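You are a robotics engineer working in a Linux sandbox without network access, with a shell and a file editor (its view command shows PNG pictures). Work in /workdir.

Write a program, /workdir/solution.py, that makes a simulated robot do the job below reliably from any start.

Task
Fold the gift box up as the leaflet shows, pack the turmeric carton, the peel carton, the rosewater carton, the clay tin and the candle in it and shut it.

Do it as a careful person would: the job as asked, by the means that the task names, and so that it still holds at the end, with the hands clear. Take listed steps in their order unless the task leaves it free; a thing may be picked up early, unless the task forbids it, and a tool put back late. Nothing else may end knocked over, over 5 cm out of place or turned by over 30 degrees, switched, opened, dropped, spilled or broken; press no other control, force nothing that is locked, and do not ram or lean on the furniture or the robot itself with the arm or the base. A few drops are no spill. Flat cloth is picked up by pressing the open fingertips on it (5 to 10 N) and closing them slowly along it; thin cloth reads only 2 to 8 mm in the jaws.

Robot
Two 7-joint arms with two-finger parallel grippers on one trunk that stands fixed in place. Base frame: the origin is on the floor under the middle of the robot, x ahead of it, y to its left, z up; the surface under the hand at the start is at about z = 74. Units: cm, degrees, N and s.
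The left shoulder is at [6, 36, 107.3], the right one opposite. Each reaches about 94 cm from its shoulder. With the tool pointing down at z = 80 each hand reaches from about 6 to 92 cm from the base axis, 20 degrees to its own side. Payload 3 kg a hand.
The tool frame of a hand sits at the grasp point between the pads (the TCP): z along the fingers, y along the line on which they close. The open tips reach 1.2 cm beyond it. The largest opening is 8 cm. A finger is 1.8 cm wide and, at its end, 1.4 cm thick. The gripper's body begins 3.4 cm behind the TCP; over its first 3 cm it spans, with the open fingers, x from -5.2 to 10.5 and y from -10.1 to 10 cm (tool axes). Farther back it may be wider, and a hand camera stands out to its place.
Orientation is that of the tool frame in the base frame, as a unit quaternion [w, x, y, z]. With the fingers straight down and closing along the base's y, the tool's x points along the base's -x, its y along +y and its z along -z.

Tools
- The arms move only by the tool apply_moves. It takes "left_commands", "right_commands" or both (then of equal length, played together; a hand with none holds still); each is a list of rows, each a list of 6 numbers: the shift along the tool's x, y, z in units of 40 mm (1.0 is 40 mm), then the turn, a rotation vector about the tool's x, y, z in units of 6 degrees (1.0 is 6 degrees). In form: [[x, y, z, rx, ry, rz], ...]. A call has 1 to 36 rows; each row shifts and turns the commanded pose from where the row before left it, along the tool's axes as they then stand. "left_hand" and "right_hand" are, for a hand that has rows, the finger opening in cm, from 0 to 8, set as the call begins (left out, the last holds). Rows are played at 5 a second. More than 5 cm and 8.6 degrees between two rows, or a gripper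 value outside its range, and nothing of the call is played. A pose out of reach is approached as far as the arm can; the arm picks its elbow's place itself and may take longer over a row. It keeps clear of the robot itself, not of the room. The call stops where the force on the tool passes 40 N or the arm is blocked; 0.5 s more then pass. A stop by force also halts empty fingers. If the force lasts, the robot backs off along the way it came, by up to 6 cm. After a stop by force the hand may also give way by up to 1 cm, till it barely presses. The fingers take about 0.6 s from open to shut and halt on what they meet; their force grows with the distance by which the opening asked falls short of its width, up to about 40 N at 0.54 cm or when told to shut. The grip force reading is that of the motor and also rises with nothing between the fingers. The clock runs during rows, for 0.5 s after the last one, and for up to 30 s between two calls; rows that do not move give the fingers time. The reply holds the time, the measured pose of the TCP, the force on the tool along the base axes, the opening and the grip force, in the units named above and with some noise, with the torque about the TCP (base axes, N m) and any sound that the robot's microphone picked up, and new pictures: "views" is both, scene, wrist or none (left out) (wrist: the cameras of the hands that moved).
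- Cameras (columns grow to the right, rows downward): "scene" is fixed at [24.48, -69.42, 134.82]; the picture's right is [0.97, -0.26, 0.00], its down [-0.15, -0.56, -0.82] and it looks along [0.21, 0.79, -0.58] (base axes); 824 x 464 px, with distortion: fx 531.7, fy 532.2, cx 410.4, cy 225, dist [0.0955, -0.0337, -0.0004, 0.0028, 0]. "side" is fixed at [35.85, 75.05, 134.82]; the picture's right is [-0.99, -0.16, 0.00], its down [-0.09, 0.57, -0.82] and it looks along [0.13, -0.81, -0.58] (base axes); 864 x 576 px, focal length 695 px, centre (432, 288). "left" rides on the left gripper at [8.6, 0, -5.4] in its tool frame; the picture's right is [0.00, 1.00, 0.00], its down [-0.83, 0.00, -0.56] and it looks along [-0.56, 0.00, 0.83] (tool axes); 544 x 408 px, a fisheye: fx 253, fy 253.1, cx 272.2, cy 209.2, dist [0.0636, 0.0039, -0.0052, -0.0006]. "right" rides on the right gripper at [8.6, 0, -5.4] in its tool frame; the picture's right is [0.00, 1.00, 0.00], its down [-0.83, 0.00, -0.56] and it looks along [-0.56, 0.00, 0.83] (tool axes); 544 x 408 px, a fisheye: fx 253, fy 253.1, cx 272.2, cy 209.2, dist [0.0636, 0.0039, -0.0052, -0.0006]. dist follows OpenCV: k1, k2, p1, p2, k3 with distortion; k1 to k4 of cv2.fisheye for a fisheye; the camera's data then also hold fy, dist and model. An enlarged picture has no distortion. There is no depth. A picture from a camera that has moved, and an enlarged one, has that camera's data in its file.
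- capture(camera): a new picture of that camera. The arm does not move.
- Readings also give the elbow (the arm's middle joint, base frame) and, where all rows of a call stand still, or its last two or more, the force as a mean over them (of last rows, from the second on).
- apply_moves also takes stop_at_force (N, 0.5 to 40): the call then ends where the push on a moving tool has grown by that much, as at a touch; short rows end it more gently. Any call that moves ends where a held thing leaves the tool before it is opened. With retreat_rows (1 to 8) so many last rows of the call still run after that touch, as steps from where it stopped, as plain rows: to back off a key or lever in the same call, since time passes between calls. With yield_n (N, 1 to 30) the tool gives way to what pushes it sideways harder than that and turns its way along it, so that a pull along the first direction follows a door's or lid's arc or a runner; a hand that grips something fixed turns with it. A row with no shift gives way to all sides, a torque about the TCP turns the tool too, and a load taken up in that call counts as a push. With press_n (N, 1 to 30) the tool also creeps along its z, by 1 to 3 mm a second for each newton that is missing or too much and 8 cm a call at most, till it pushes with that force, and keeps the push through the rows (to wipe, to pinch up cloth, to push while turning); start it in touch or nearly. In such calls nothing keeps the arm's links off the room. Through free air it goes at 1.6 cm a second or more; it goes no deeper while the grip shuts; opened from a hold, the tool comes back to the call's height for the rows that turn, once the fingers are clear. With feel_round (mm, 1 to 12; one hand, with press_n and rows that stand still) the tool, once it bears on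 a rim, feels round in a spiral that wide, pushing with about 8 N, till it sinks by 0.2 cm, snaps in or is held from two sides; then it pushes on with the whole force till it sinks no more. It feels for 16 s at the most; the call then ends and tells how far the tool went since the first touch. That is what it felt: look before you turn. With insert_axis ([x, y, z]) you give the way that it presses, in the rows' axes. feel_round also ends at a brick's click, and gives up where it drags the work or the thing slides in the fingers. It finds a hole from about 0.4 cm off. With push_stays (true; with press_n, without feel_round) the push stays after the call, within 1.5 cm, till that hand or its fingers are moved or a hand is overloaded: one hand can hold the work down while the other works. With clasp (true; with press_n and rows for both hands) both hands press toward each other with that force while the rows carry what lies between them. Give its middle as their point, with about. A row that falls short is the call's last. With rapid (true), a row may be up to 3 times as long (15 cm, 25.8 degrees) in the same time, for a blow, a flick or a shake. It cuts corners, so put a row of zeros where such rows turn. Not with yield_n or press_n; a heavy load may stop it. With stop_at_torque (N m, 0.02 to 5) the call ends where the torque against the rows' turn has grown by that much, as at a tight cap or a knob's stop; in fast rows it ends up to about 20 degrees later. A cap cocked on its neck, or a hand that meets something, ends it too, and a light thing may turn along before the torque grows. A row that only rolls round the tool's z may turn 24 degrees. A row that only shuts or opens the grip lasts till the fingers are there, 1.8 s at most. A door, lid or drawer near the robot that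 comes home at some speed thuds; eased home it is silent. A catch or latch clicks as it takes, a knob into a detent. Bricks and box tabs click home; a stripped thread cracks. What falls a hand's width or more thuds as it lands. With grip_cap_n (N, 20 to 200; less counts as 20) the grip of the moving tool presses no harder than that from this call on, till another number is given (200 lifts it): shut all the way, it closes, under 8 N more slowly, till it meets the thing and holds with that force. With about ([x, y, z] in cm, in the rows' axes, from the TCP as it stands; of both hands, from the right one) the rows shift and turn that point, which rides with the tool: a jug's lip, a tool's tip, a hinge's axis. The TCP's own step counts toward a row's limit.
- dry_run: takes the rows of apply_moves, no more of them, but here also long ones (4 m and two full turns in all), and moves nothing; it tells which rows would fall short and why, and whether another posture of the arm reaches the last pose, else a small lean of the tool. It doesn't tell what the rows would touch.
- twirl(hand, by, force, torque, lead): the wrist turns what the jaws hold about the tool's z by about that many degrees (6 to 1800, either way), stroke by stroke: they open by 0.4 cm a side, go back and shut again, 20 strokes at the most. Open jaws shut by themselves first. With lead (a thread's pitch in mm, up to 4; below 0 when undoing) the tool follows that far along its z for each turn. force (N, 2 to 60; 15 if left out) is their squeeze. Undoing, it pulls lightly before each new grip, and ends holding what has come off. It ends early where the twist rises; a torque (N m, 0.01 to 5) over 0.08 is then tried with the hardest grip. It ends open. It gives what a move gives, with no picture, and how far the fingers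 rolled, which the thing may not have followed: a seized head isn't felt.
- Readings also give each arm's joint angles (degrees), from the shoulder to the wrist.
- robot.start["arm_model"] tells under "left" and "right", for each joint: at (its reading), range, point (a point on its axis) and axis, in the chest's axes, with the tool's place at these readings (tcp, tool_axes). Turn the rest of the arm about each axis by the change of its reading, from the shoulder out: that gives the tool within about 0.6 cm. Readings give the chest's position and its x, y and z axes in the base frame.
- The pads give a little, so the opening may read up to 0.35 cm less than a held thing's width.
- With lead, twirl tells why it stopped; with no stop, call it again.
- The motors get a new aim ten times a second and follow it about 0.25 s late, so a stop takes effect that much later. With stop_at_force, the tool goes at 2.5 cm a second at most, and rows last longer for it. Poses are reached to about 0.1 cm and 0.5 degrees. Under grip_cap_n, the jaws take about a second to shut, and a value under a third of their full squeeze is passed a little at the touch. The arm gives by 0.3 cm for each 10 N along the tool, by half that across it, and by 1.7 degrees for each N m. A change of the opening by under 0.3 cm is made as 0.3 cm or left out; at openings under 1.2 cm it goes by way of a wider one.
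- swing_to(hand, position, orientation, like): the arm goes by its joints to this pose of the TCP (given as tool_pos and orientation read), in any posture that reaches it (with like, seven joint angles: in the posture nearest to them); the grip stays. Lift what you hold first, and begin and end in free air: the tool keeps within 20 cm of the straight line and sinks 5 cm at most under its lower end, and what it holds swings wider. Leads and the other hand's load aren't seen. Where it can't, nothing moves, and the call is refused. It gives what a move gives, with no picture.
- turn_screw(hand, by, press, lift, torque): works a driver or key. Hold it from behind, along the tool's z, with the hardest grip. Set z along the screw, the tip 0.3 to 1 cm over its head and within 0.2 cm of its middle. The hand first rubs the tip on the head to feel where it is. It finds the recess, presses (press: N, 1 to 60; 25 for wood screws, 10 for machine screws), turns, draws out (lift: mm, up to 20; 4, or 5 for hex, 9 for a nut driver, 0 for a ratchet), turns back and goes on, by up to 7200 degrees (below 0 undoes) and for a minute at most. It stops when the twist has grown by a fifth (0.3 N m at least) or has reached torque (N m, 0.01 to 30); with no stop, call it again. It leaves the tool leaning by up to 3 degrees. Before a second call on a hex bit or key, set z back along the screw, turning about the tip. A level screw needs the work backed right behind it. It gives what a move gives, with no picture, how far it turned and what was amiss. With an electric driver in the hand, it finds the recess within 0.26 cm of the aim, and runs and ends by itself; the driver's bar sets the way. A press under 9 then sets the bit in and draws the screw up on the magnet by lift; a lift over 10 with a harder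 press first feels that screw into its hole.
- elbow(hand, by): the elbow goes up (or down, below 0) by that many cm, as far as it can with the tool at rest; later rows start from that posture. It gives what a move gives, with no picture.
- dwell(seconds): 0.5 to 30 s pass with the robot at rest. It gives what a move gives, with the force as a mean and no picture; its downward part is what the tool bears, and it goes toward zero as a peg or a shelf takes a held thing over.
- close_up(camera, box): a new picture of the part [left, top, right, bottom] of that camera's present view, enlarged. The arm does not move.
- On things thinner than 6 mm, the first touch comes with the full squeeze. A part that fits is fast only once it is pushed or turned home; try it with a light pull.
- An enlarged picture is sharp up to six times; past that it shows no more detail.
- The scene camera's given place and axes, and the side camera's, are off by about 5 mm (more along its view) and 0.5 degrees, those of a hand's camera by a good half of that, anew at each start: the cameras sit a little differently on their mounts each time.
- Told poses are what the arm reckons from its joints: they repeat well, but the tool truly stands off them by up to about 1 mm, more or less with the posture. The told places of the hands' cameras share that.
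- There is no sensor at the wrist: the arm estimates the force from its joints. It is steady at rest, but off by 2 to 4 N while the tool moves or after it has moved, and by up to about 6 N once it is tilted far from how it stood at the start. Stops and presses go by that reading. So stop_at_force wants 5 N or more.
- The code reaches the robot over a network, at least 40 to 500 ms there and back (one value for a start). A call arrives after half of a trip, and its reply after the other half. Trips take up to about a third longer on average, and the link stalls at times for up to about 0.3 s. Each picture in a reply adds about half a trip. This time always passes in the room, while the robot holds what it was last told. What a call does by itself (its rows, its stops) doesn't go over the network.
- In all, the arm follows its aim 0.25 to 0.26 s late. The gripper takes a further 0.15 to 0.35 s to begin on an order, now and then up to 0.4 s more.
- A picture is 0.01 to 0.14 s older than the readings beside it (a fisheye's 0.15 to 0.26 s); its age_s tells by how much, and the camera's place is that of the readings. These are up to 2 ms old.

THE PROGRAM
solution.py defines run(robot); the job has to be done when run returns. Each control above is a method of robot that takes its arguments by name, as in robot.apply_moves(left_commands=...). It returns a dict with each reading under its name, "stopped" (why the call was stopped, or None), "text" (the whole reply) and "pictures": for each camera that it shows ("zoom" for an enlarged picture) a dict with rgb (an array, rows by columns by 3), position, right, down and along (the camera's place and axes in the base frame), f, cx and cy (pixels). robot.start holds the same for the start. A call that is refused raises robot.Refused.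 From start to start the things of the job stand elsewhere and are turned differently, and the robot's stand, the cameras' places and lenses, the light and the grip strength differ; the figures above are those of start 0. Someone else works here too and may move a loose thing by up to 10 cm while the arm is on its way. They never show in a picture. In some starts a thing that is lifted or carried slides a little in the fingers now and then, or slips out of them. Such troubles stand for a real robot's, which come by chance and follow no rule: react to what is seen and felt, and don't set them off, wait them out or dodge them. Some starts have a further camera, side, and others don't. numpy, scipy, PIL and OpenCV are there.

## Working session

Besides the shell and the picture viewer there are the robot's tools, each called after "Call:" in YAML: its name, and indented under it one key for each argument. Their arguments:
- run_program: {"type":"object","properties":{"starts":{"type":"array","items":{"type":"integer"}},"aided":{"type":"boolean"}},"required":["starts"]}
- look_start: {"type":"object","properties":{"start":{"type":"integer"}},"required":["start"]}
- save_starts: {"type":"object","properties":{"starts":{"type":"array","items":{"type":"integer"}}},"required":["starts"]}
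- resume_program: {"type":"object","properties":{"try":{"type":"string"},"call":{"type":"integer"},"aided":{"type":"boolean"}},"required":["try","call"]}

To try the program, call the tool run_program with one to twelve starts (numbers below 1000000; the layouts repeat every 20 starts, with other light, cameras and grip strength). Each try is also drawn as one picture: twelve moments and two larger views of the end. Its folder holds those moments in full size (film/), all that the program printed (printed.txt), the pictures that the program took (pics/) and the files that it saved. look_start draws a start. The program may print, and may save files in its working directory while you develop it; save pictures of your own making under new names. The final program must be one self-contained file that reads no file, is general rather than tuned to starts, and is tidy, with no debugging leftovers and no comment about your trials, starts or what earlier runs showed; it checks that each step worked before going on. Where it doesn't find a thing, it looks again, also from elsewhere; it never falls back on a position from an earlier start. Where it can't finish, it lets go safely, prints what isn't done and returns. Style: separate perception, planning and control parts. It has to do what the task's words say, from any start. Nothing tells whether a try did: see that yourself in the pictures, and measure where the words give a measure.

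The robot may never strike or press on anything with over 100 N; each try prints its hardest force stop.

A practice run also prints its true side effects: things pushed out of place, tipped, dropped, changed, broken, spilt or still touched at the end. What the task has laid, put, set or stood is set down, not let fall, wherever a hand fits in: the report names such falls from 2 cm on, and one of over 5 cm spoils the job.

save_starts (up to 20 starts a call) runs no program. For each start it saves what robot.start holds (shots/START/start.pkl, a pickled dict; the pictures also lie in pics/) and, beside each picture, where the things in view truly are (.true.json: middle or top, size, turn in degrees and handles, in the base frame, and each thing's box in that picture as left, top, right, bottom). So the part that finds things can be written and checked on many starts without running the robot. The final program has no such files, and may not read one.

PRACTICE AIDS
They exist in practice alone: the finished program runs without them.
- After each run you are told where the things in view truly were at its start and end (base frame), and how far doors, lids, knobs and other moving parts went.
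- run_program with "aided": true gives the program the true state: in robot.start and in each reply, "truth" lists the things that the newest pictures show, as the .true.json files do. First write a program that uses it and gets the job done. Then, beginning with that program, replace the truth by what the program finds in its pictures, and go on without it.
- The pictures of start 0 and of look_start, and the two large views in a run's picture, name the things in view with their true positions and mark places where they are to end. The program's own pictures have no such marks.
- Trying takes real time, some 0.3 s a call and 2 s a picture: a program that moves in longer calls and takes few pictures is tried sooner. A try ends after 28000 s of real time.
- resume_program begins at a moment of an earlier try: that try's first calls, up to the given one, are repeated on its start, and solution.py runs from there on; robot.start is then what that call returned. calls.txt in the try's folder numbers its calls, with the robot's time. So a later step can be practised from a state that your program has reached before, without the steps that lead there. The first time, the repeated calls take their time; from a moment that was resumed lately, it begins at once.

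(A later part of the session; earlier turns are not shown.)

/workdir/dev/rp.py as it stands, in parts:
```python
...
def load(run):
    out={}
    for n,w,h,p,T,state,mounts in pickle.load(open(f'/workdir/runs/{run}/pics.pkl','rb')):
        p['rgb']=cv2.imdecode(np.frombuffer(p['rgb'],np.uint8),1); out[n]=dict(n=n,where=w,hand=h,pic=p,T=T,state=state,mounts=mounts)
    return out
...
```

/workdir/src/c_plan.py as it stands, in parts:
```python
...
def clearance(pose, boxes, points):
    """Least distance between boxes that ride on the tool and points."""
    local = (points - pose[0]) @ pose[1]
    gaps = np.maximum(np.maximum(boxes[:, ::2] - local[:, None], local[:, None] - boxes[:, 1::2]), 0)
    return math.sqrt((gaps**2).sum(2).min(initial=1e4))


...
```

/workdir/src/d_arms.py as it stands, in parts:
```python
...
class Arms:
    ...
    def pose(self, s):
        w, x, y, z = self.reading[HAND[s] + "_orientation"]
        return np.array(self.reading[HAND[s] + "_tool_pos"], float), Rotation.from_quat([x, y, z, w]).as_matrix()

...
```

```bash
cd /workdir && cat > lg <<'EOF'
#!/usr/bin/env python3
import sys,re
run,a,b=sys.argv[1],int(sys.argv[2]),int(sys.argv[3]); n=0
for l in open(f'/workdir/runs/{run}/log.txt'):
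    m=re.match(r'\[(\d+)',l)
    if m: n=int(m.group(1))
    if a<=n<=b:
        l=re.sub(r'<\w+','',l); l=re.sub(r'\(the readings are.*?\)|; the commanded pose.*|the force on the tool ','',l); l=l.replace('-0.00','0').replace('0.00','0').replace('(0.','(.').replace(' 0.',' .').replace('-0.','-.')
        print(l.rstrip()[:230])
EOF
chmod +x lg; ./lg 056_start3 46 62; ./lg 056_start3 108 116; ./lg 056_start3 160 203
```

```text
[47 94s] hold_down:1165 R t(-6.11 -3.74 .75) e(0 -.10 .83) F(-6 -3 26) o7.85 |
[48 98s] lift_edge:1170 L t(-.23 10.05 2.12) e(-.12 -.04 -.04) F(-1 1 1) o6.5 |
[49 102s] lift_edge:1172 L t(-.18 9.59 .23) e(-.06 .30 .12) F(-0 7 3) o6.59 |
[50 103s] lift_edge:1173 L t(-.19 9.80 .37) e(-.05 .77 -1.05) F(-0 -1 -1) o6.5 | box(39.3 -2.0 74.1)y-6t0 ls=1 stops so far: 1, the hardest at 40 N stopped in row 4 (right hand): passed its limit at 40 N
   LETGO Failed('a move was stopped (stopped in row 4 (right hand): passed its limit at 40 N
[51 106s] let_go:999 L t(-.23 10.01 5.37) e(-.05 -.01 0) F(0 -1 -1) o7.99 | stops so far: 1, the hardest at 40 N
[52 108s] let_go:999 R t(-5.78 -4.78 5.56) e(-.08 -.06 -.10) F(1 -0 2) o7.95 | stops so far: 1, the hardest at 40 N
[53 113s] look_at_box:984 L t(.25 15.81 21.91) e(-.03 -.03 .08) F(-2 1 -1) o7.99 R t(3.46 -15.56 21.78) e(-.12 -.08 -.05) F(3 1 1) o7.95 | stops so far: 1, the hardest at 40 N
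   SEE .6s box(39.3 -2.1 -5.2) err(.01 -.11)0.8 misfit 002
[56 117s] hold_down:1163 R t(-6.18 -3.72 3.48) e(-.12 -.06 -.05) F(-1 -2 1) o7.95 | stops so far: 1, the hardest at 40 N
   STAYED True .0s misfit 019
[58 120s] hold_down:1165 R t(-6.08 -3.66 .75) e(-.06 0 .83) F(-8 -4 28) o7.83 | stops so far: 1, the hardest at 40 N
[59 124s] lift_edge:1170 L t(-.30 10.06 2.23) e(-.07 -.04 .07) F(-0 2 1) o6.54 | stops so far: 1, the hardest at 40 N
[60 128s] lift_edge:1172 L t(-.05 9.59 .21) e(.01 .28 .10) F(2 8 2) o6.62 | box(39.4 -2.0 74.1)y-5t0 stops so far: 1, the hardest at 40 N
[61 130s] lift_edge:1173 L t(-.01 9.41 1.33) e(.06 .55 -.09) F(3 14 -2) o6.72 | ls=15 stops so far: 1, the hardest at 40 N
[62 132s] lift_edge:1174 L t(-.16 10.26 1.50) e(-.10 -.05 .08) F(-1 -0 -0) o6.54 | ls=0 stops so far: 1, the hardest at 40 N
[108 282s] fold_ear:1225 L t(7.00 4.27 3.03) e(0 0 -.04) F(-1 1 -0) o0.59 | ls=78 lbe=89 stops so far: 1, the hardest at 40 N
[109 284s] fold_ear:1226 L t(7.08 4.26 3.10) e(-.02 -.11 .03) F(0 -1 1) o0.29 | stops so far: 1, the hardest at 40 N
[110 285s] fold_ear:1227 L t(7.08 4.01 2.69) e(-.02 -.09 .04) F(2 -0 0) o0.29 | ls=83 stops so far: 1, the hardest at 40 N
[111 288s] fold_ear:1228 L t(7.09 3.98 7.16) e(-.02 -.02 .01) F(0 -0 -0) o2.49 | lbe=85 stops so far: 1, the hardest at 40 N
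[112 289s] fold_ear:1220 L t(5.66 4.39 7.79) e(16.97 -5.49 1.49) F(0 -0 0) o4.98 | left hand out of reach, approached as far as the arm can: row 3 (row 3: the arm would meet the other arm; short by 1.3 cm and 7.0 degrees) stops so
[113 290s] fold_ear:1220 L t(5.66 4.39 7.78) e(16.97 -5.49 1.48) F(0 -0 0) o4.98 | left hand out of reach, approached as far as the arm can: row 1 (row 1: the arm would meet the other arm; short by 1.2 cm and 7.0 degrees) stops so
   LETGO Failed('the left hand did not reach its place')
[114 292s] let_go:999 L t(5.66 4.53 12.83) e(.04 .13 .05) F(1 1 -1) o6.5 | stops so far: 1, the hardest at 40 N
[115 296s] let_go:999 R t(21.89 -10.32 4.57) e(-.05 -.12 -.82) F(2 -0 1) o1.5 | stops so far: 1, the hardest at 40 N
[116 300s] look_at_box:984 L t(2.67 15.72 21.75) e(.10 .07 -.08) F(-0 1 -0) o7.99 R t(5.37 -15.83 21.14) e(.05 -.10 -.69) F(2 0 2) o7.99 | stops so far: 1, the hardest at 40 N
[160 415s] roll_front_wall:1258 L t(4.23 8.18 2.58) e(-.01 .02 .03) F(-1 -1 -0) o1.18 | stops so far: 1, the hardest at 40 N
[161 417s] roll_front_wall:1259 L t(4.35 8.21 2.60) e(-.02 .02 .05) F(-1 -0 0) o0.28 | box(39.7 -2.1 74.2)y-5t0 ls=89 stops so far: 1, the hardest at 40 N
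[162 419s] roll_front_wall:1266 L t(4.62 8.15 2.80) e(.11 -.01 .55) F(-5 2 12) o0.28 | box(39.8 -2.1 74.8)y-5t5 bw=5 stops so far: 1, the hardest at 40 N
[163 425s] roll_front_wall:1267 R t(-20.72 -3.72 2.36) e(-.11 .16 .06) F(1 -0 1) o0.0 | stops so far: 1, the hardest at 40 N
[164 427s] roll_front_wall:1268 R t(-19.26 -3.67 .85) e(-.14 .11 .05) F(2 1 2) o0.0 | stops so far: 1, the hardest at 40 N
[165 429s] roll_front_wall:1269 L t(4.26 8.21 2.57) e(.30 -.02 .62) F(3 0 13) o0.28 R t(-18.79 -3.80 1.88) e(-.27 .01 .08) F(-3 -3 -1) o0.0 | box(40.1 -2.2 74.2)y-5t0 fw=8 bw=0 wt=5 iw=5 stops so far: 1, the hardest at 40 N
[166 432s] roll_front_wall:1270 R t(-13.04 -3.73 7.97) e(-.22 .11 .07) F(-2 -1 0) o0.0 | fw=36 wt=40 iw=12 stops so far: 1, the hardest at 40 N
[167 435s] roll_front_wall:1271 R t(-11.49 -3.75 8.36) e(-.19 .11 .04) F(1 -1 2) o4.16 | lfe=87 fw=59 wt=43 iw=10 stops so far: 1, the hardest at 40 N
[168 440s] roll_front_wall:1272 R t(-7.05 -3.77 4.77) e(-.11 .11 .15) F(2 -1 6) o4.19 | lfe=88 rs=89 rfe=89 fw=72 wt=92 iw=12 stops so far: 1, the hardest at 40 N
[169 441s] roll_front_wall:1273 R t(-6.91 -3.78 4.37) e(.02 .10 .50) F(5 -2 14) o4.26 | ls=90 lfe=90 rs=90 rfe=90 fw=74 iw=17 stops so far: 1, the hardest at 40 N
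[170 443s] roll_front_wall:1274 R t(-6.73 -3.73 4.36) e(-.27 .14 .35) F(-0 -1 9) o3.23 | lfe=95 rfe=90 fw=79 wt=84 iw=26 stops so far: 1, the hardest at 40 N
[171 446s] release:1288 L t(5.83 8.38 7.14) e(-.28 .19 -.58) F(-2 0 -0) o2.79 | ls=91 lfe=94 wt=87 iw=25 stops so far: 1, the hardest at 40 N
[172 450s] clear_hand:1076 L t(1.36 29.47 21.20) e(.01 .26 -.62) F(-1 -0 -1) o2.79 | lfe=92 fw=80 stops so far: 1, the hardest at 40 N
[173 451s] clear_hand:1076 L t(1.39 29.20 21.77) e(.03 -.03 -.05) F(-0 1 -1) o2.79 | stops so far: 1, the hardest at 40 N
[174 454s] roll_front_wall:1277 R t(-6.22 -3.73 2.17) e(-.16 .11 .12) F(3 1 3) o2.98 | box(39.7 -2.2 74.1)y-5t0 ls=90 lfe=90 fw=89 wt=97 iw=49 stops so far: 1, the hardest at 40 N
[175 455s] roll_front_wall:1278 R t(-6.47 -3.75 2.09) e(-.22 .10 1.14) F(1 1 4) o2.27 | box(39.6 -2.3 74.2)y-6t0 iw=59 stops so far: 1, the hardest at 40 N stopped in row 4 (right hand): the held thing left the tool
   LETGO Failed('a move was stopped (stopped in row 4 (right hand): the held thing left the tool
[176 458s] let_go:999 R t(-5.33 -3.78 7.15) e(.06 -.04 .06) F(4 0 1) o3.81 | box(38.5 -2.2 77.7)y-6t9 fw=86 wt=86 iw=44 stops so far: 1, the hardest at 40 N
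[177 461s] look_at_box:984 L t(2.85 16.36 21.82) e(-.02 .02 -.01) F(-1 1 -1) o7.99 R t(5.09 -15.07 21.80) e(.02 .03 -.03) F(2 1 0) o7.97 | box(39.7 -2.8 74.2)y-4t0 ls=88 lfe=86 rs=88 rfe=86 iw=28 stops so far: 1, the hardest at 40
[178 466s] straighten:939 R t(5.02 -15.10 21.82) e(-.04 -.01 -.01) F(3 -1 1) o7.97 | stops so far: 1, the hardest at 40 N
   SEE .5s box(39.7 -2.8 -4.2) err(-.01 -.03)-.2 misfit 000 fw=48/86 wt=57/86 iw=24/28 ls=91/88 lfe=87/86 lbe=85/85 rs=90/88 rfe=85/86 rbe=88/85
[181 471s] roll_front_wall:1255 L t(4.27 8.01 6.92) e(-.04 .01 -.03) F(-1 -0 0) o4.0 | fw=50 wt=54 stops so far: 1, the hardest at 40 N
   STAYED True .0s misfit 025
[183 473s] roll_front_wall:1257 L t(4.35 8.10 2.53) e(.04 .04 -.02) F(-1 1 0) o4.0 | stops so far: 1, the hardest at 40 N
[184 475s] roll_front_wall:1258 L t(4.33 8.19 2.55) e(.02 .04 0) F(-1 1 -0) o1.2 | stops so far: 1, the hardest at 40 N
[185 477s] roll_front_wall:1259 L t(4.33 8.18 2.54) e(.02 .04 -.01) F(-1 1 0) o0.28 | stops so far: 1, the hardest at 40 N
[186 479s] roll_front_wall:1266 L t(4.53 8.20 2.80) e(.09 -.03 .55) F(-5 4 15) o0.28 | box(39.8 -2.9 74.8)y-4t5 ls=89 lfe=86 bw=5 stops so far: 1, the hardest at 40 N
[187 486s] roll_front_wall:1267 R t(-20.64 -3.93 2.30) e(-.01 -.05 0) F(1 -0 1) o0.0 | stops so far: 1, the hardest at 40 N
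[188 488s] roll_front_wall:1268 R t(-19.15 -3.88 .77) e(-.02 .01 -.03) F(2 -1 0) o0.0 | stops so far: 1, the hardest at 40 N
[189 489s] roll_front_wall:1269 L t(4.27 8.13 2.53) e(.17 -.09 .58) F(-5 2 17) o0.28 R t(-18.41 -3.92 1.79) e(-.08 -.02 -.01) F(2 -0 -0) o0.0 | box(39.9 -2.9 74.2)y-4t0 bw=0 stops so far: 1, the hardest at 40 N
[190 493s] roll_front_wall:1270 R t(-12.73 -3.94 7.79) e(-.10 -.03 -.11) F(1 -1 0) o0.0 | stops so far: 1, the hardest at 40 N
[191 496s] roll_front_wall:1271 R t(-11.21 -3.95 8.25) e(-.10 -.04 -.07) F(1 -1 -0) o4.2 | stops so far: 1, the hardest at 40 N
[192 500s] roll_front_wall:1272 R t(-7.01 -3.93 5.08) e(-.24 0 .46) F(-5 -2 16) o4.21 | rs=89 fw=44 wt=89 stops so far: 1, the hardest at 40 N
[193 501s] roll_front_wall:1273 R t(-7.24 -3.92 4.79) e(-.46 0 .93) F(-11 -9 31) o4.24 | lfe=86 fw=39 wt=101 iw=17 stops so far: 1, the hardest at 40 N
[194 503s] roll_front_wall:1274 R t(-7.30 -3.89 4.80) e(-.63 .05 .79) F(-14 -5 27) o3.37 | box(40.2 -2.8 74.1)y-3t0 lfe=97 rs=90 rfe=96 fw=43 wt=104 iw=14 stops so far: 1, the hardest at 40 N
[195 506s] release:1288 L t(3.54 8.23 7.13) e(-.35 -.04 -.58) F(-1 1 0) o2.79 | box(42.5 -3.0 74.2)y-3t1 ls=88 lfe=85 rs=88 rfe=79 fw=20 wt=86 iw=35 stops so far: 1, the hardest at 40 N
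[196 510s] clear_hand:1076 L t(-.19 29.85 21.19) e(-.02 .03 -.63) F(-1 1 -1) o2.79 | rfe=77 fw=19 wt=84 stops so far: 1, the hardest at 40 N
[197 511s] clear_hand:1076 L t(-.18 29.86 21.76) e(-.01 .03 -.06) F(-1 0 -1) o2.79 | stops so far: 1, the hardest at 40 N
[198 514s] roll_front_wall:1277 R t(-11.00 -3.80 2.01) e(-.10 .05 -.04) F(1 0 2) o3.07 | box(44.5 -3.3 74.3)y-4t1 rs=82 rfe=56 fw=14 wt=62 iw=29 stops so far: 1, the hardest at 40 N
[199 516s] roll_front_wall:1278 R t(-11.44 -3.79 .96) e(-.09 -.04 .01) F(0 -2 6) o2.28 | rs=81 rfe=48 fw=1 wt=69 iw=33 stops so far: 1, the hardest at 40 N
[200 519s] roll_front_wall:1279 R t(-12.57 -3.70 .98) e(-.06 -.01 .03) F(2 1 5) o0.28 | box(45.1 -3.5 74.2)y-4t0 rs=72 rfe=40 wt=59 iw=31 stops so far: 1, the hardest at 40 N
[201 522s] release:1288 R t(-12.97 -3.00 6.41) e(-.06 -.01 -.07) F(2 -2 2) o2.79 | box(45.3 -3.8 74.2)y-2t0 rfe=63 fw=14 wt=55 iw=26 stops so far: 1, the hardest at 40 N
   LETGO Failed('the tabs did not go into their slots')
[202 524s] let_go:999 R t(-12.92 -3.02 11.35) e(.06 -.01 -.06) F(1 -2 0) o4.28 | stops so far: 1, the hardest at 40 N
[203 528s] look_at_box:984 L t(-2.22 16.28 21.89) e(-.02 -.08 .06) F(0 1 1) o7.99 R t(-1.12 -15.14 21.78) e(-.02 -.02 -.05) F(2 -1 3) o7.98 | stops so far: 1, the hardest at 40 N
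```

```bash
cd /workdir && sed -i "s/l=re.sub(r'<\\\\w+','',l);/l=re.sub(r'<\\\\w+| stops so far: \\\\d+, the hardest at \\\\d+ N','',l);/" lg && cat lg | tail -4; ./lg 056_start17 12 60 | grep -v "THING\|clear_hand" | cut -c1-200; ./lg 056_start17 108 126
```

```text
    if m: n=int(m.group(1))
    if a<=n<=b:
        l=re.sub(r'<\w+| stops so far: \d+, the hardest at \d+ N','',l); l=re.sub(r'\(the readings are.*?\)|; the commanded pose.*|the force on the tool ','',l); l=l.replace('-0.00','0').replace('0.00','0').replace('(0.','(.').replace(' 0.',' .').replace('-0.','-.')
        print(l.rstrip()[:230])
[14 29s] pick:1100 L t(-21.28 .30 4.71) e(.06 -.08 .06) F(-0 -1 0) o8.0 |
[16 31s] pick:1110 L t(-21.34 .40 2.69) e(.05 -.01 .04) F(-1 0 0) o5.0 |
[17 32s] pick:1111 L t(-21.42 .35 .68) e(-.03 -.06 .03) F(-0 -1 2) o5.0 |
[18 35s] pick:1111 L t(-21.41 .36 .68) e(-.02 -.05 .03) F(-0 -1 2) o3.49 |
[19 36s] carry:1120 L t(-21.42 .40 3.33) e(-.03 -.01 .08) F(-0 -0 -2) o3.49 | turmeric(26.0 17.1 77.6)y-137t0
[20 40s] carry:1122 L t(-14.20 18.49 3.33) e(-.01 -.04 .08) F(-0 -1 0) o3.49 | turmeric(42.2 28.0 77.6)y-180t0
[21 42s] set_down:1131 L t(-14.16 18.49 .66) e(.03 -.04 .16) F(-1 1 2) o3.49 | turmeric(42.2 27.9 74.9)y-180t0 stopped in row 8 (left hand): changed by as much as was asked
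[22 46s] set_down:1133 L t(-14.20 18.50 7.17) e(-.03 .01 .01) F(-1 -1 -2) o4.19 |
[23 47s] bring:1152 L t(-14.20 18.47 9.66) e(-.01 -.06 .01) F(-0 1 -2) o7.99 |
[26 54s] straighten:939 L t(-11.85 18.67 21.80) e(.01 .03 -.02) F(-1 1 1) o7.99 |
[27 57s] pick:1100 R t(12.49 -17.09 4.67) e(0 0 .02) F(2 2 1) o8.0 |
[29 59s] pick:1110 R t(12.39 -17.23 2.67) e(.04 -.05 .02) F(0 1 0) o5.6 |
[30 60s] pick:1111 R t(12.43 -17.17 .64) e(.08 0 -.01) F(-0 2 0) o5.6 |
[31 63s] pick:1111 R t(12.43 -17.17 .65) e(.08 0 0) F(-0 2 0) o4.06 |
[32 64s] carry:1120 R t(12.39 -17.25 3.20) e(.04 -.07 -.05) F(1 0 -1) o4.06 | clay(44.1 -16.4 77.4)y165t0
[33 67s] carry:1122 R t(16.01 -22.68 3.24) e(.03 -.06 -.01) F(1 0 -1) o4.06 | clay(44.1 -23.1 77.4)y125t0
[34 69s] set_down:1131 R t(16.03 -22.67 .64) e(.04 -.04 .14) F(2 0 -1) o4.06 | clay(44.1 -23.1 74.9)y125t0 stopped in row 8 (right hand): changed by as much as was asked
[35 72s] set_down:1133 R t(16.01 -22.66 7.14) e(-.02 .01 0) F(-1 0 -2) o4.76 |
[36 74s] bring:1152 R t(15.98 -22.67 9.67) e(-.01 -.04 .02) F(0 1 0) o7.96 |
[38 82s] place_blank:1071 L t(-7.01 .03 2.82) e(0 .06 -.02) F(0 -1 0) o0.0 R t(20.01 -.11 2.89) e(.02 -.01 .04) F(-0 2 -0) o0.0 |
   STAYED True .0s misfit 087
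[40 84s] place_blank:1071 L t(-6.98 .07 .47) e(.03 .09 .63) F(-0 -0 21) o0.0 R t(20.07 -.12 .50) e(.08 -.02 .65) F(-2 -4 12) o0.0 |
[41 88s] place_blank:1071 L t(-7.37 -1.30 .48) e(-.18 6.45 .64) F(-1 2 0) o0.01 R t(19.95 .36 .54) e(2.00 -1.74 .69) F(0 2 1) o0.0 | box(41.6 1.3 74.2)y-19t0 stopped in row 20 (left hand): passed its 
   LETGO Failed('a move was stopped (stopped in row 20 (left hand): passed its limit at 40 N
[42 91s] let_go:999 L t(-7.74 -.41 5.40) e(-.04 -.01 .02) F(0 0 -1) o1.5 |
[43 94s] let_go:999 R t(20.30 -.62 5.38) e(0 -.03 -.04) F(1 0 -1) o1.5 |
[44 98s] look_at_box:984 L t(-.82 17.70 21.83) e(-.12 .10 0) F(-0 0 -1) o8.0 R t(9.51 -12.18 21.75) e(-.04 .01 -.08) F(1 1 0) o8.0 |
   SEE .1s box(41.6 1.2 -18.7) err(.01 -.15)0.3 misfit 000
[47 104s] place_blank:1071 L t(-6.92 -.17 2.79) e(.07 .01 -.06) F(0 -0 -0) o0.01 R t(19.95 -.08 2.82) e(-.05 -.02 -.03) F(1 1 -0) o0.01 |
   STAYED True .0s misfit .0173
[49 106s] place_blank:1071 L t(-6.93 -.18 .51) e(.07 0 .66) F(-0 -1 0) o0.01 R t(19.95 -.01 .52) e(-.06 .06 .67) F(1 0 0) o0.01 | stopped in row 6 (left hand): passed its limit at 40 N
   LETGO Failed('a move was stopped (stopped in row 6 (left hand): passed its limit at 40 N
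[50 109s] let_go:999 L t(-7.29 .81 5.39) e(-.02 .01 -.01) F(1 -0 -2) o1.51 |
[51 112s] let_go:999 R t(20.30 -.96 5.39) e(0 .04 -.02) F(1 1 -1) o1.51 |
[52 115s] look_at_box:984 L t(-1.08 14.71 21.85) e(.04 -.05 .02) F(1 -1 0) o8.0 R t(9.13 -15.08 21.80) e(-.01 -.05 -.03) F(1 1 0) o7.98 |
   SEE .1s box(41.6 1.2 -18.7) err(0 -.14)0.3 misfit 000
[55 122s] place_blank:1071 L t(-6.94 -.15 2.86) e(.06 .04 .01) F(-1 1 0) o0.02 R t(19.97 -.03 2.85) e(-.03 0 0) F(0 -0 0) o0.0 |
   STAYED True .0s misfit .0173
[57 124s] place_blank:1071 L t(-6.94 -.17 .49) e(.06 .01 .64) F(-4 1 19) o0.04 R t(20.05 -.01 .50) e(.05 .01 .65) F(-4 -4 13) o0.0 |
[58 125s] place_blank:1071 L t(-6.91 -.08 .50) e(.54 5.91 .66) F(-1 2 1) o0.04 R t(20.03 .17 .53) e(1.64 -1.64 .68) F(-0 -1 2) o0.0 | stopped in row 4 (left hand): passed its limit at 40 N
   LETGO Failed('a move was stopped (stopped in row 4 (left hand): passed its limit at 40 N
[59 128s] let_go:999 L t(-7.34 .84 5.36) e(-.05 -.02 -.05) F(-1 1 -1) o1.54 |
[60 131s] let_go:999 R t(20.38 -.87 5.34) e(.02 -.05 -.08) F(0 -0 1) o1.5 |
[108 257s] look_at_box:984 L t(.43 15.91 21.95) e(.14 .24 .12) F(-1 -0 -1) o8.0 R t(3.63 -15.66 21.83) e(.03 0 0) F(-0 1 1) o8.0 |
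[109 258s] look_at_box:984 L t(.27 15.65 21.82) e(-.04 -.03 -.01) F(-1 1 -1) o8.0 |
[110 262s] straighten:939 L t(.28 15.69 21.84) e(-.02 .02 .01) F(0 -0 0) o8.0 |
   SEE .1s box(40.2 -1.5 -5.9) err(.07 .01)0.1 misfit 000 ls=90/86 lfe=-13/-12 lbe=-13/-12
[113 266s] hold_down:1163 L t(-6.07 3.45 3.50) e(0 -.01 -.03) F(-0 -1 0) o8.0 |
   STAYED True .0s misfit .0139
[115 269s] hold_down:1165 L t(-5.97 3.47 .76) e(.07 .01 .84) F(-6 3 23) o7.82 |
[116 274s] lift_edge:1170 R t(.06 -10.46 6.43) e(.14 -.01 4.27) F(1 -0 0) o6.49 | box(40.3 -1.3 74.1)y-6t0 the left forearm leant on something, up to 65 N hardest press of base, trunk or arm so far: 41 N stopped in row 15 (left ha
   LETGO Failed('a move was stopped (stopped in row 15 (left hand): passed its limit at 70 N  (forearm on the other arm)
[117 276s] let_go:999 L t(-5.81 4.61 5.52) e(.03 -.07 -.14) F(1 -1 -1) o8.0 | the left forearm leant on something, up to 5 N hardest press of base, trunk or arm so far: 41 N
[118 279s] let_go:999 R t(.09 -10.51 11.39) e(.01 .03 -.03) F(2 1 -1) o7.99 | hardest press of base, trunk or arm so far: 41 N
[119 284s] look_at_box:984 L t(.40 15.52 21.72) e(.18 -.04 -.11) F(-1 0 1) o8.0 R t(3.51 -15.83 21.81) e(-.01 -.06 -.02) F(-0 1 -1) o7.99 | hardest press of base, trunk or arm so far: 41 N
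   SEE .6s box(40.3 -1.4 -5.9) err(-.04 -.01)0.1 misfit 000 ls=90/86 lfe=-13/-12 lbe=-13/-12
[122 288s] hold_down:1163 L t(-6.14 3.39 3.45) e(.04 -.06 -.08) F(-1 0 -0) o8.0 | hardest press of base, trunk or arm so far: 41 N
   STAYED True .0s misfit .0130
[124 291s] hold_down:1165 L t(-6.07 3.39 .78) e(.07 -.06 .86) F(-8 3 25) o7.8 | hardest press of base, trunk or arm so far: 41 N
[125 295s] lift_edge:1170 R t(-.22 -10.35 5.83) e(0 .01 3.67) F(0 1 0) o6.49 | box(40.5 -1.3 74.1)y-6t0 the left forearm leant on something, up to 39 N hardest press of base, trunk or arm so far: 41 N stopped in row 16 (left hand)
   LETGO Failed('a move was stopped (stopped in row 16 (left hand): passed its limit at 40 N
[126 297s] let_go:999 L t(-6.07 3.29 .86) e(-.34 -1.27 -4.80) F(-1 -0 0) o8.0 | hardest press of base, trunk or arm so far: 41 N stopped in row 5 (left hand): the arm was blocked (hand on something outside)
```

```bash
cd /workdir && cat > dev/cmp.py <<'EOF'
import sys,pickle,numpy as np
sys.path.insert(0,'dev'); import kin_in as K
from scipy.spatial.transform import Rotation as Rot
np.set_printoptions(precision=0,suppress=True,linewidth=200)
C=[c for c in pickle.load(open(f'runs/{sys.argv[1]}/calls.pkl','rb')) if 'left_joint angles' in c[4]]
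a,b=int(sys.argv[2]),int(sys.argv[3])
for (_,_,_,_,r0),(n,name,w,k,r) in zip(C,C[1:]):
    if not a<=n<=b: continue
    c=K.clearance(r['left_joint angles'],r['right_joint angles'])
    for h in('left','right'):
        if h+'_commands' not in k and k.get('hand')!=h: continue
        j=np.array(r0[h+'_joint angles']); F=K.fk(h,j)[7]; p,R=F[:3,3],F[:3,:3]
        for row in k.get(h+'_commands',[]):
            row=np.array(row); p,R=p+R@row[:3]*4,R@Rot.from_rotvec(np.radians(row[3:]*6)).as_matrix(); j,e=K.ik(h,j,p,R)
        real=np.array(r[h+'_joint angles']); F=K.fk(h,real); e=F[6][:3,3]-F[5][:3,3]; s=1 if h=='left' else -1
        if np.abs(real-r0[h+'_joint angles']).max()>8: print(n,w.split('<')[0][:18],h[0],real,'mock-real',j-real,'W',round(np.degrees(np.arctan2(-s*e[1],e[0]))),c)
EOF
python3 dev/cmp.py 056_start17 76 200
```

```text
76 let_go:999 l [ 49.  15.   4. 151.  53.   8. -90.] mock-real [ 1. -0. -1.  0.  0.  0. -0.] W 0 (5.2, 'L8.26', 'L5.9')
78 look_at_box:984 l [ 39. -12. -14. 149.  13.  38. -76.] mock-real [ 2. -0. -3.  0. -1. -0.  0.] W 14 (19.4, 'L5.9', 'L5.9')
78 look_at_box:984 r [ 32. -11.  -8. 149.  15.  38. -78.] mock-real [ 2. -0. -2.  0. -1. -0.  1.] W 12 (19.4, 'L5.9', 'L5.9')
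81 place_blank:1071 l [ 47.  20.   7. 147.  57.   5. -93.] mock-real [-1.  0.  1.  0. -1. -0.  0.] W -3 (6.8, 'L8.26', 'L5.9')
81 place_blank:1071 r [ 33.  38.  -4. 111.  29.  27. -86.] mock-real [-1.  0.  1.  0. -1. -0.  1.] W 4 (6.8, 'L8.26', 'L5.9')
84 place_blank:1071 l [ 54.  27.   8. 142.  58.   2. -87.] mock-real [-0.  0.  1. -0.  1. -0. -1.] W 3 (5.9, 'L8.26', 'L5.9')
86 look_at_box:984 l [ 52. -14. -25. 151.   8.  36. -69.] mock-real [ 1.  0. -0. -0. -0.  0.  0.] W 20 (20.7, 'L5.9', 'L5.9')
86 look_at_box:984 r [ 35. -15. -12. 153.  13.  38. -77.] mock-real [-0. -0.  0.  0. -0.  0.  0.] W 12 (20.7, 'L5.9', 'L5.9')
87 straighten:939 l [ 37. -12. -10. 150.  14.  37. -74.] mock-real [ 15.  -1. -15.   0.  -6.  -1.   4.] W 16 (19.8, 'L5.9', 'L5.9')
90 hold_down:1163 r [  47.   18.    6.  148.   70.   11. -100.] mock-real [ 2. -0. -2. -0.  0.  1. -0.] W -14 (10.0, 'L5.9', 'L5.4')
92 hold_down:1165 r [  46.   24.    9.  144.   82.    8. -113.] mock-real [-2.  1.  1. -1. -1.  1.  0.] W -26 (8.6, 'L8.13', 'L5.9')
93 lift_edge:1170 l [  5.  24.  25. 145. -34.  13.  54.] mock-real [ 35.  -3. -26.   1.  48.  -3. -34.] W 61 (3.2, 'L5.9', 'L5.9')
101 lift_edge:1173 l [ -6.  25.  37. 147. -27.  10.  47.] mock-real [-0. -0.  0. -0. -0.  0.  0.] W 53 (2.3, 'L5.9', 'L5.9')
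103 push_over:1180 l [-27.  31.  43. 148. -56.  13. -30.] mock-real [ 0.  0.  0. -0. -0.  0. -0.] W 66 (10.6, 'L6.2', 'L5.9')
105 push_over:1184 l [-13.  35.  42. 140. -57.  15. -19.] mock-real [ 2.  0. -2. -0.  0. -1. -0.] W 78 (3.5, 'L6.2', 'L5.9')
107 push_over:1187 l [-29.  29.  52. 148. -50.  17. -31.] mock-real [-1. -0.  1.  0.  0.  0. -0.] W 66 (7.3, 'L6.2', 'L5.9')
108 look_at_box:984 l [-88.  36. 111. 152. -34.  42. -39.] mock-real [-2. -2.  2.  0.  3. -1. -2.] W 52 (27.2, 'L7.0', 'L5.9')
108 look_at_box:984 r [ 34. -18. -10. 156.  13.  37. -75.] mock-real [ 2. -3. -2.  2. -3. -0.  3.] W 14 (27.2, 'L7.0', 'L5.9')
110 straighten:939 l [ 34. -15.  -6. 154.  15.  37. -73.] mock-real [-122.   51.  117.   -2.  -50.    5.   36.] W 16 (20.3, 'L5.9', 'L5.9')
113 hold_down:1163 l [ 43.  19.   9. 146.  55.  14. -99.] mock-real [ 2. -0. -2.  0.  1.  0. -1.] W -1 (12.1, 'L5.9', 'L8.13')
115 hold_down:1165 l [  41.   24.   12.  144.   63.    9. -107.] mock-real [-2.  2.  1. -1. -2.  1.  1.] W -9 (11.2, 'L5.9', 'L8.13')
116 lift_edge:1170 r [ 30.  10.   6. 154.   4.  14.  38.] mock-real [ 2.  8. -2. -2.  3. -7. -2.] W 32 (0.2, 'L5.9', 'L5.9')
117 let_go:999 l [ 44.  14.   7. 149.  52.  15. -97.] mock-real [ 1. -0. -1.  0.  0. -1. -0.] W 0 (2.1, 'L5.9', 'L5.9')
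118 let_go:999 r [ 30.   1.   6. 156.   5.  22.  37.] mock-real [ 0. -0. -0.  0.  0.  0. -0.] W 31 (2.7, 'L5.9', 'L5.9')
119 look_at_box:984 l [ 33. -14.  -5. 153.  16.  37. -74.] mock-real [ 2.  0. -2. -0. -0. -0.  1.] W 16 (20.1, 'L5.9', 'L5.9')
119 look_at_box:984 r [ 35. -18. -11. 156.  12.  38. -76.] mock-real [ 0.  0. -0.  0.  0. -0. -0.] W 14 (20.1, 'L5.9', 'L5.9')
122 hold_down:1163 l [ 44.  19.   7. 146.  54.  15. -99.] mock-real [-1. -0.  1.  0. -0. -0. -0.] W -1 (12.1, 'L5.9', 'L8.13')
125 lift_edge:1170 r [ 28.  12.   8. 154.   3.  12.  39.] mock-real [ 5.  7. -4. -2.  6. -6. -5.] W 32 (0.3, 'L5.9', 'L5.9')
127 let_go:999 r [ 27.   2.   9. 156.   6.  21.  37.] mock-real [-0.  0.  0. -0. -0.  0. -0.] W 31 (2.1, 'L5.7', 'L5.9')
128 look_at_box:984 l [ 34. -15.  -6. 153.  15.  37. -74.] mock-real [ 2. -0. -3.  0. -1. -0.  1.] W 16 (19.9, 'L5.9', 'L5.9')
128 look_at_box:984 r [ 32. -18.  -7. 156.  14.  38. -77.] mock-real [ 0.  0. -0.  0.  0.  0. -0.] W 13 (19.9, 'L5.9', 'L5.9')
131 hold_down:1163 l [  45.   19.    6.  146.   56.   15. -100.] mock-real [-0. -0.  0.  0. -1.  0.  1.] W -3 (11.9, 'L5.4', 'L5.9')
134 lift_edge:1170 r [ 28.  19.   7. 153.  -1.   6.  42.] mock-real [ 3. -0. -2. -0.  5.  0. -4.] W 36 (0.6, 'L5.9', 'L5.9')
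142 lift_edge:1173 r [  6.  19.  27. 153.  -4.   3.  42.] mock-real [ 1. -1. -0. -0.  1.  1. -0.] W 35 (1.0, 'L5.9', 'L5.9')
143 lift_edge:1174 r [ 12.  17.  19. 153. -17.   9.  53.] mock-real [ 7. -1. -6.  0.  8. -0. -6.] W 47 (3.1, 'L5.9', 'L5.9')
144 push_over:1180 r [-12.  23.  26. 156. -50.   0. -22.] mock-real [-1.  0.  1. -0. -1.  0.  1.] W 62 (11.2, 'L5.9', 'L6.2')
146 push_over:1184 r [ -0.  27.  28. 147. -46.   5. -14.] mock-real [ 1.  1. -1. -1. -1. -0.  1.] W 70 (4.4, 'L5.9', 'L6.2')
148 push_over:1187 r [-21.  20.  42. 155. -40.   6. -25.] mock-real [-2. -1.  2.  0.  1.  0. -1.] W 58 (7.8, 'L5.9', 'L8.6')
149 look_at_box:984 l [ 35. -15.  -7. 153.  15.  37. -73.] mock-real [ 2. -3. -2.  2. -3. -1.  3.] W 16 (26.8, 'L5.9', 'L5.9')
149 look_at_box:984 r [-95.  37. 114. 154. -34.  43. -42.] mock-real [-3. -3.  3.  1.  5. -2. -4.] W 47 (26.8, 'L5.9', 'L5.9')
150 straighten:939 r [ 32. -17.  -8. 155.  14.  38. -76.] mock-real [-127.   54.  122.   -1.  -48.    5.   34.] W 13 (19.9, 'L5.9', 'L5.9')
153 hold_down:1163 r [ 28.  35.  -6. 117.  29.  25. -86.] mock-real [ 0. -0. -0. -0. -0.  0.  0.] W -2 (16.9, 'L8.7', 'L5.9')
156 fold_ear:1220 l [ 44.  26. -11. 127.  15.  28.  28.] mock-real [-2. -0.  2.  0. -3. -1.  2.] W 21 (2.0, 'L8.6', 'L5.9')
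158 fold_ear:1223 l [   7.   29.   26.  137.  -25.   16. -105.] mock-real [-0. -0.  0.  0.  1.  0. -1.] W 54 (2.9, 'L8.28', 'L5.9')
160 fold_ear:1225 l [ 20.  30.  16. 130.  -7.  19. -55.] mock-real [ 1. -0. -1. -0.  0.  0. -0.] W 40 (3.8, 'L6.2', 'L5.9')
162 fold_ear:1227 l [ 30.  30.   8. 127. -10.  23. -49.] mock-real [-2.  0.  1.  0. -2.  0.  1.] W 46 (1.6, 'L6.2', 'L5.9')
164 fold_ear:1220 l [   8.    7.   36.  163.  -12.   11. -145.] mock-real [-0.  0. -0.  0. -2. -0.  2.] W 55 (15.7, 'L8.18', 'L5.9')
165 fold_ear:1221 l [  22.   16.   17.  160.  -31.    5. -131.] mock-real [-0.  0.  0. -0. -1.  0.  1.] W 69 (17.5, 'L8.18', 'L5.9')
166 fold_ear:1223 l [ 48.  20.  -1. 147.  29.  11. -16.] mock-real [ 1.  0. -1. -0.  2. -0. -1.] W 18 (11.4, 'L6.2', 'L5.9')
168 fold_ear:1225 l [ 40.  19.  10. 151.  12.   6. -61.] mock-real [-1. -0.  0. -0. -1.  0.  1.] W 37 (8.9, 'L8.26', 'L5.9')
170 fold_ear:1227 l [ 53.  20.  -2. 148.   4.  12. -50.] mock-real [ 1.  0. -1. -0.  0.  0. -0.] W 47 (8.3, 'L8.26', 'L5.9')
171 fold_ear:1228 l [ 53.  11.  -3. 150.   2.  19. -49.] mock-real [ 1.  0. -0. -0.  0. -0. -0.] W 48 (6.9, 'L8.26', 'L5.9')
172 look_at_box:984 l [ 40. -11. -13. 149.  14.  37. -74.] mock-real [ 1. -0. -1.  0. -0. -0.  0.] W 16 (19.5, 'L5.9', 'L5.9')
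172 look_at_box:984 r [ 31. -14.  -9. 152.  14.  38. -78.] mock-real [ 1. -1. -1.  0. -1.  0.  0.] W 12 (19.5, 'L5.9', 'L5.9')
175 hold_down:1163 l [ 36.  42.  -9. 104.  29.  34. -91.] mock-real [ 0.  0. -0. -0.  0.  0. -0.] W 5 (13.9, 'L5.9', 'L8.7')
178 fold_ear:1220 r [ 36.  16.  -7. 138.  10.  25.  35.] mock-real [ 1.  5. -1. -2.  1. -2.  7.] W 19 (0.8, 'L5.9', 'L8.6')
181 fold_ear:1223 r [  1.  26.  28. 143. -32.  12. -90.] mock-real [ 1. -0. -1.  0.  1. -1. -1.] W 57 (3.0, 'L5.9', 'L8.28')
183 fold_ear:1225 r [ 14.  27.  18. 137. -12.  14. -42.] mock-real [ 0. -0. -0. -0.  1.  0. -1.] W 41 (3.3, 'L5.9', 'L6.2')
185 fold_ear:1227 r [ 23.  27.  11. 134. -14.  20. -37.] mock-real [-2.  0.  1. -0. -2.  0.  1.] W 46 (1.4, 'L5.9', 'L6.2')
191 look_at_box:984 l [ 40. -10. -12. 150.  15.  37. -74.] mock-real [ 3. -0. -3. -0. -1. -0.  0.] W 15 (18.7, 'L5.9', 'L5.9')
191 look_at_box:984 r [ 11. -14.  12. 152.  22.  40. -84.] mock-real [-1. -0.  1.  0.  0. -0. -0.] W 6 (18.7, 'L5.9', 'L5.9')
195 hold_down:1163 l [ 35.  42.  -9. 104.  29.  33. -91.] mock-real [ 0.  0. -0. -0. -1.  0.  1.] W 5 (14.0, 'L5.9', 'L8.7')
198 fold_ear:1220 r [  31.    3.   18.  167.    1.    9. -142.] mock-real [-2.  0.  1.  0. -1. -0.  0.] W 48 (15.8, 'L5.9', 'L8.18')
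199 fold_ear:1221 r [  39.   13.    7.  164.  -11.    1. -134.] mock-real [-0. -0.  0.  0. -1. -0.  1.] W 57 (17.6, 'L5.9', 'L8.18')
200 fold_ear:1223 r [ 58.  19.  -8. 150.  46.   9. -17.] mock-real [ 3.  0. -3. -0.  2.  1. -1.] W 5 (11.4, 'L5.6', 'L6.3')
```

```bash
cd /workdir && for r in 056_start3 056_start2 056_start17; do echo $r; ./lg $r 0 400 | grep "hold_down:1165\|lift_edge:117[234]\|push_over:118[67]" | sed -E 's/\[([0-9]+) [0-9]+s\]/\1/; s/ t\([^)]*\)//g; s/hardest.*//; s/lift_edge:117/le/; s/hold_down:1165/HOLD/; s/push_over:118/po/; s/ o[0-9.]+ \|//; s/ [lr][fb]e=[-0-9]+//g' | awk '/HOLD/{printf "\n"} {printf "%s; ", $0}' | sed -E 's/[0-9]+ le4 [LR] e\([^)]*\) F\([^)]*\)//g; s/[0-9]+ le[23] [LR] e\([^ ]* ([^ ]*) ([^)]*)\)/\1,\2/g; s/[0-9]+ po6 L[^;]*F\([^)]*\)//g;  s/[0-9]+ po7 [LR] e\([^)]*\) F\([^)]*\)//g' | cut -c1-420; echo; done
```

```text
056_start3

47 HOLD R e(0 -.10 .83) F(-6 -3 26); .30,.12 F(-0 7 3); .77,-1.05 F(-0 -1 -1) box(39.3 -2.0 74.1)y-6t0 ls=1 stopped in row 4 (right hand): passed its limit at 40 N; 
58 HOLD R e(-.06 0 .83) F(-8 -4 28); .28,.10 F(2 8 2) box(39.4 -2.0 74.1)y-5t0; .55,-.09 F(3 14 -2) ls=15;  ls=0; .18,.11 F(1 5 3); .51,-.07 F(1 15 2) ls=25;  ls=7; .19,.11 F(-1 5 6); .08,-.14 F(-2 4 -1) ls=56;  ls=25;  ls=149;  ls=87; 
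80 HOLD L e(.04 -.01 .84) F(-8 4 22) box(39.5 -2.2 74.1)y-5t0; -.24,.11 F(1 -4 8); -.51,-.23 F(3 -12 -1) box(39.6 -2.1 74.1)y-6t0 rs=12;  rs=0; -.22,.10 F(1 -6 7); -.54,-.23 F(4 -12 0) rs=23;  rs=5; -.27,.11 F(1 -5 10); -.22,-.25 F(1 -3 1) box(39.7 -2.1 74.1)y-5t0 rs=52;  box(39.7 -2.1 74.1)y-6t0 rs=23;  box(39.7 -2.1 74.1)y-5t0 rs=149;  rs=87; 
102 HOLD R e(.03 .05 .76) F(-4 -2 17); 
122 HOLD R e(.05 .04 .74) F(-3 -4 17); 
137 HOLD L e(.04 -.01 .72) F(-7 2 14); 

056_start2

119 HOLD R e(.02 0 .84) F(-8 -4 24); .22,.10 F(1 6 2); .46,-.18 F(4 12 -4) ls=12;  ls=0; .25,.09 F(-1 7 7); .51,-.19 F(2 11 -2) box(40.4 -1.6 74.1)y-6t0 ls=23;  ls=6; .35,.08 F(1 8 6); .15,-.15 F(1 4 -2) ls=53;  ls=24;  ls=147;  ls=86; 
141 HOLD L e(.01 0 .84) F(-7 3 24); -.30,.12 F(2 -8 5); -.42,-.17 F(-1 -12 -3) box(40.6 -1.3 74.1)y-7t0 rs=12;  rs=0; -.18,.08 F(-0 -6 8); -.45,-.16 F(1 -11 -1) rs=24;  rs=6; -.24,.09 F(-1 -7 9); -.14,-.20 F(-1 -4 -2) rs=52;  rs=24;  rs=148;  rs=87; 
163 HOLD R e(.06 .03 .75) F(-8 -3 19); 
185 HOLD L e(.13 .09 .76) F(-3 -0 14); 
205 HOLD L e(.05 -.10 .77) F(-4 -0 15); 
255 HOLD R e(.05 .02 .83) F(-7 -3 22); .22,.13 F(0 8 3); .52,-.19 F(2 10 -3) lw=11;  lw=-0; .18,.11 F(-0 3 3); .54,-.14 F(2 9 -3) lw=23;  lw=6; .24,.13 F(1 5 3); .19,-.10 F(1 3 -4) box(35.2 -1.1 74.2)y-6t0 lw=53;  lw=24; ;  lw=95; 
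277 HOLD L e(.11 .01 .86) F(-5 2 18); -.33,.08 F(-3 -10 8); -.60,-.31 F(1 -14 -2) rw=10;  rw=0; -.41,.11 F(-1 -9 9); -.63,-.36 F(1 -12 -1) box(35.3 -.9 74.2)y-6t0 rw=20;  rw=4; -.38,.10 F(-3 -10 8); -.36,-.18 F(1 -8 1) rw=50;  rw=23; ;  rw=95; 

056_start17

92 HOLD R e(.09 .01 .85) F(-4 -1 23); .32,.26 F(1 5 -1); .12,.25 F(1 1 -2) ls=1; ; .32,.14 F(-0 5 0) ls=0; .53,.14 F(1 10 -2) ls=27;  ls=8; .25,.14 F(-1 4 2); .29,.09 F(-0 2 -2) ls=55;  ls=25;  ls=146;  ls=86; 
115 HOLD L e(.07 .01 .84) F(-6 3 23); 
124 HOLD L e(.07 -.06 .86) F(-8 3 25) ; 
133 HOLD L e(.11 -.06 .84) F(-6 3 22) ; -.15,.12 F(-0 -4 6) ; -.44,-.24 F(3 -10 -2) box(40.5 -1.2 74.1)y-7t0 rs=11 ;  rs=0 ; -.20,.10 F(-1 -3 8) ; -.45,-.12 F(3 -9 -0) rs=24 ;  rs=6 ; -.14,.11 F(1 -3 7) ; -.18,-.19 F(1 -4 -1) rs=52 ;  rs=24 ;  rs=148 ;  rs=87 ; 
155 HOLD R e(.04 .06 .76) F(-4 -2 16) ; 
177 HOLD L e(.17 -.12 .75) F(-7 1 17) ; 
197 HOLD L e(.14 -.07 .75) F(-7 2 15) ; 
```

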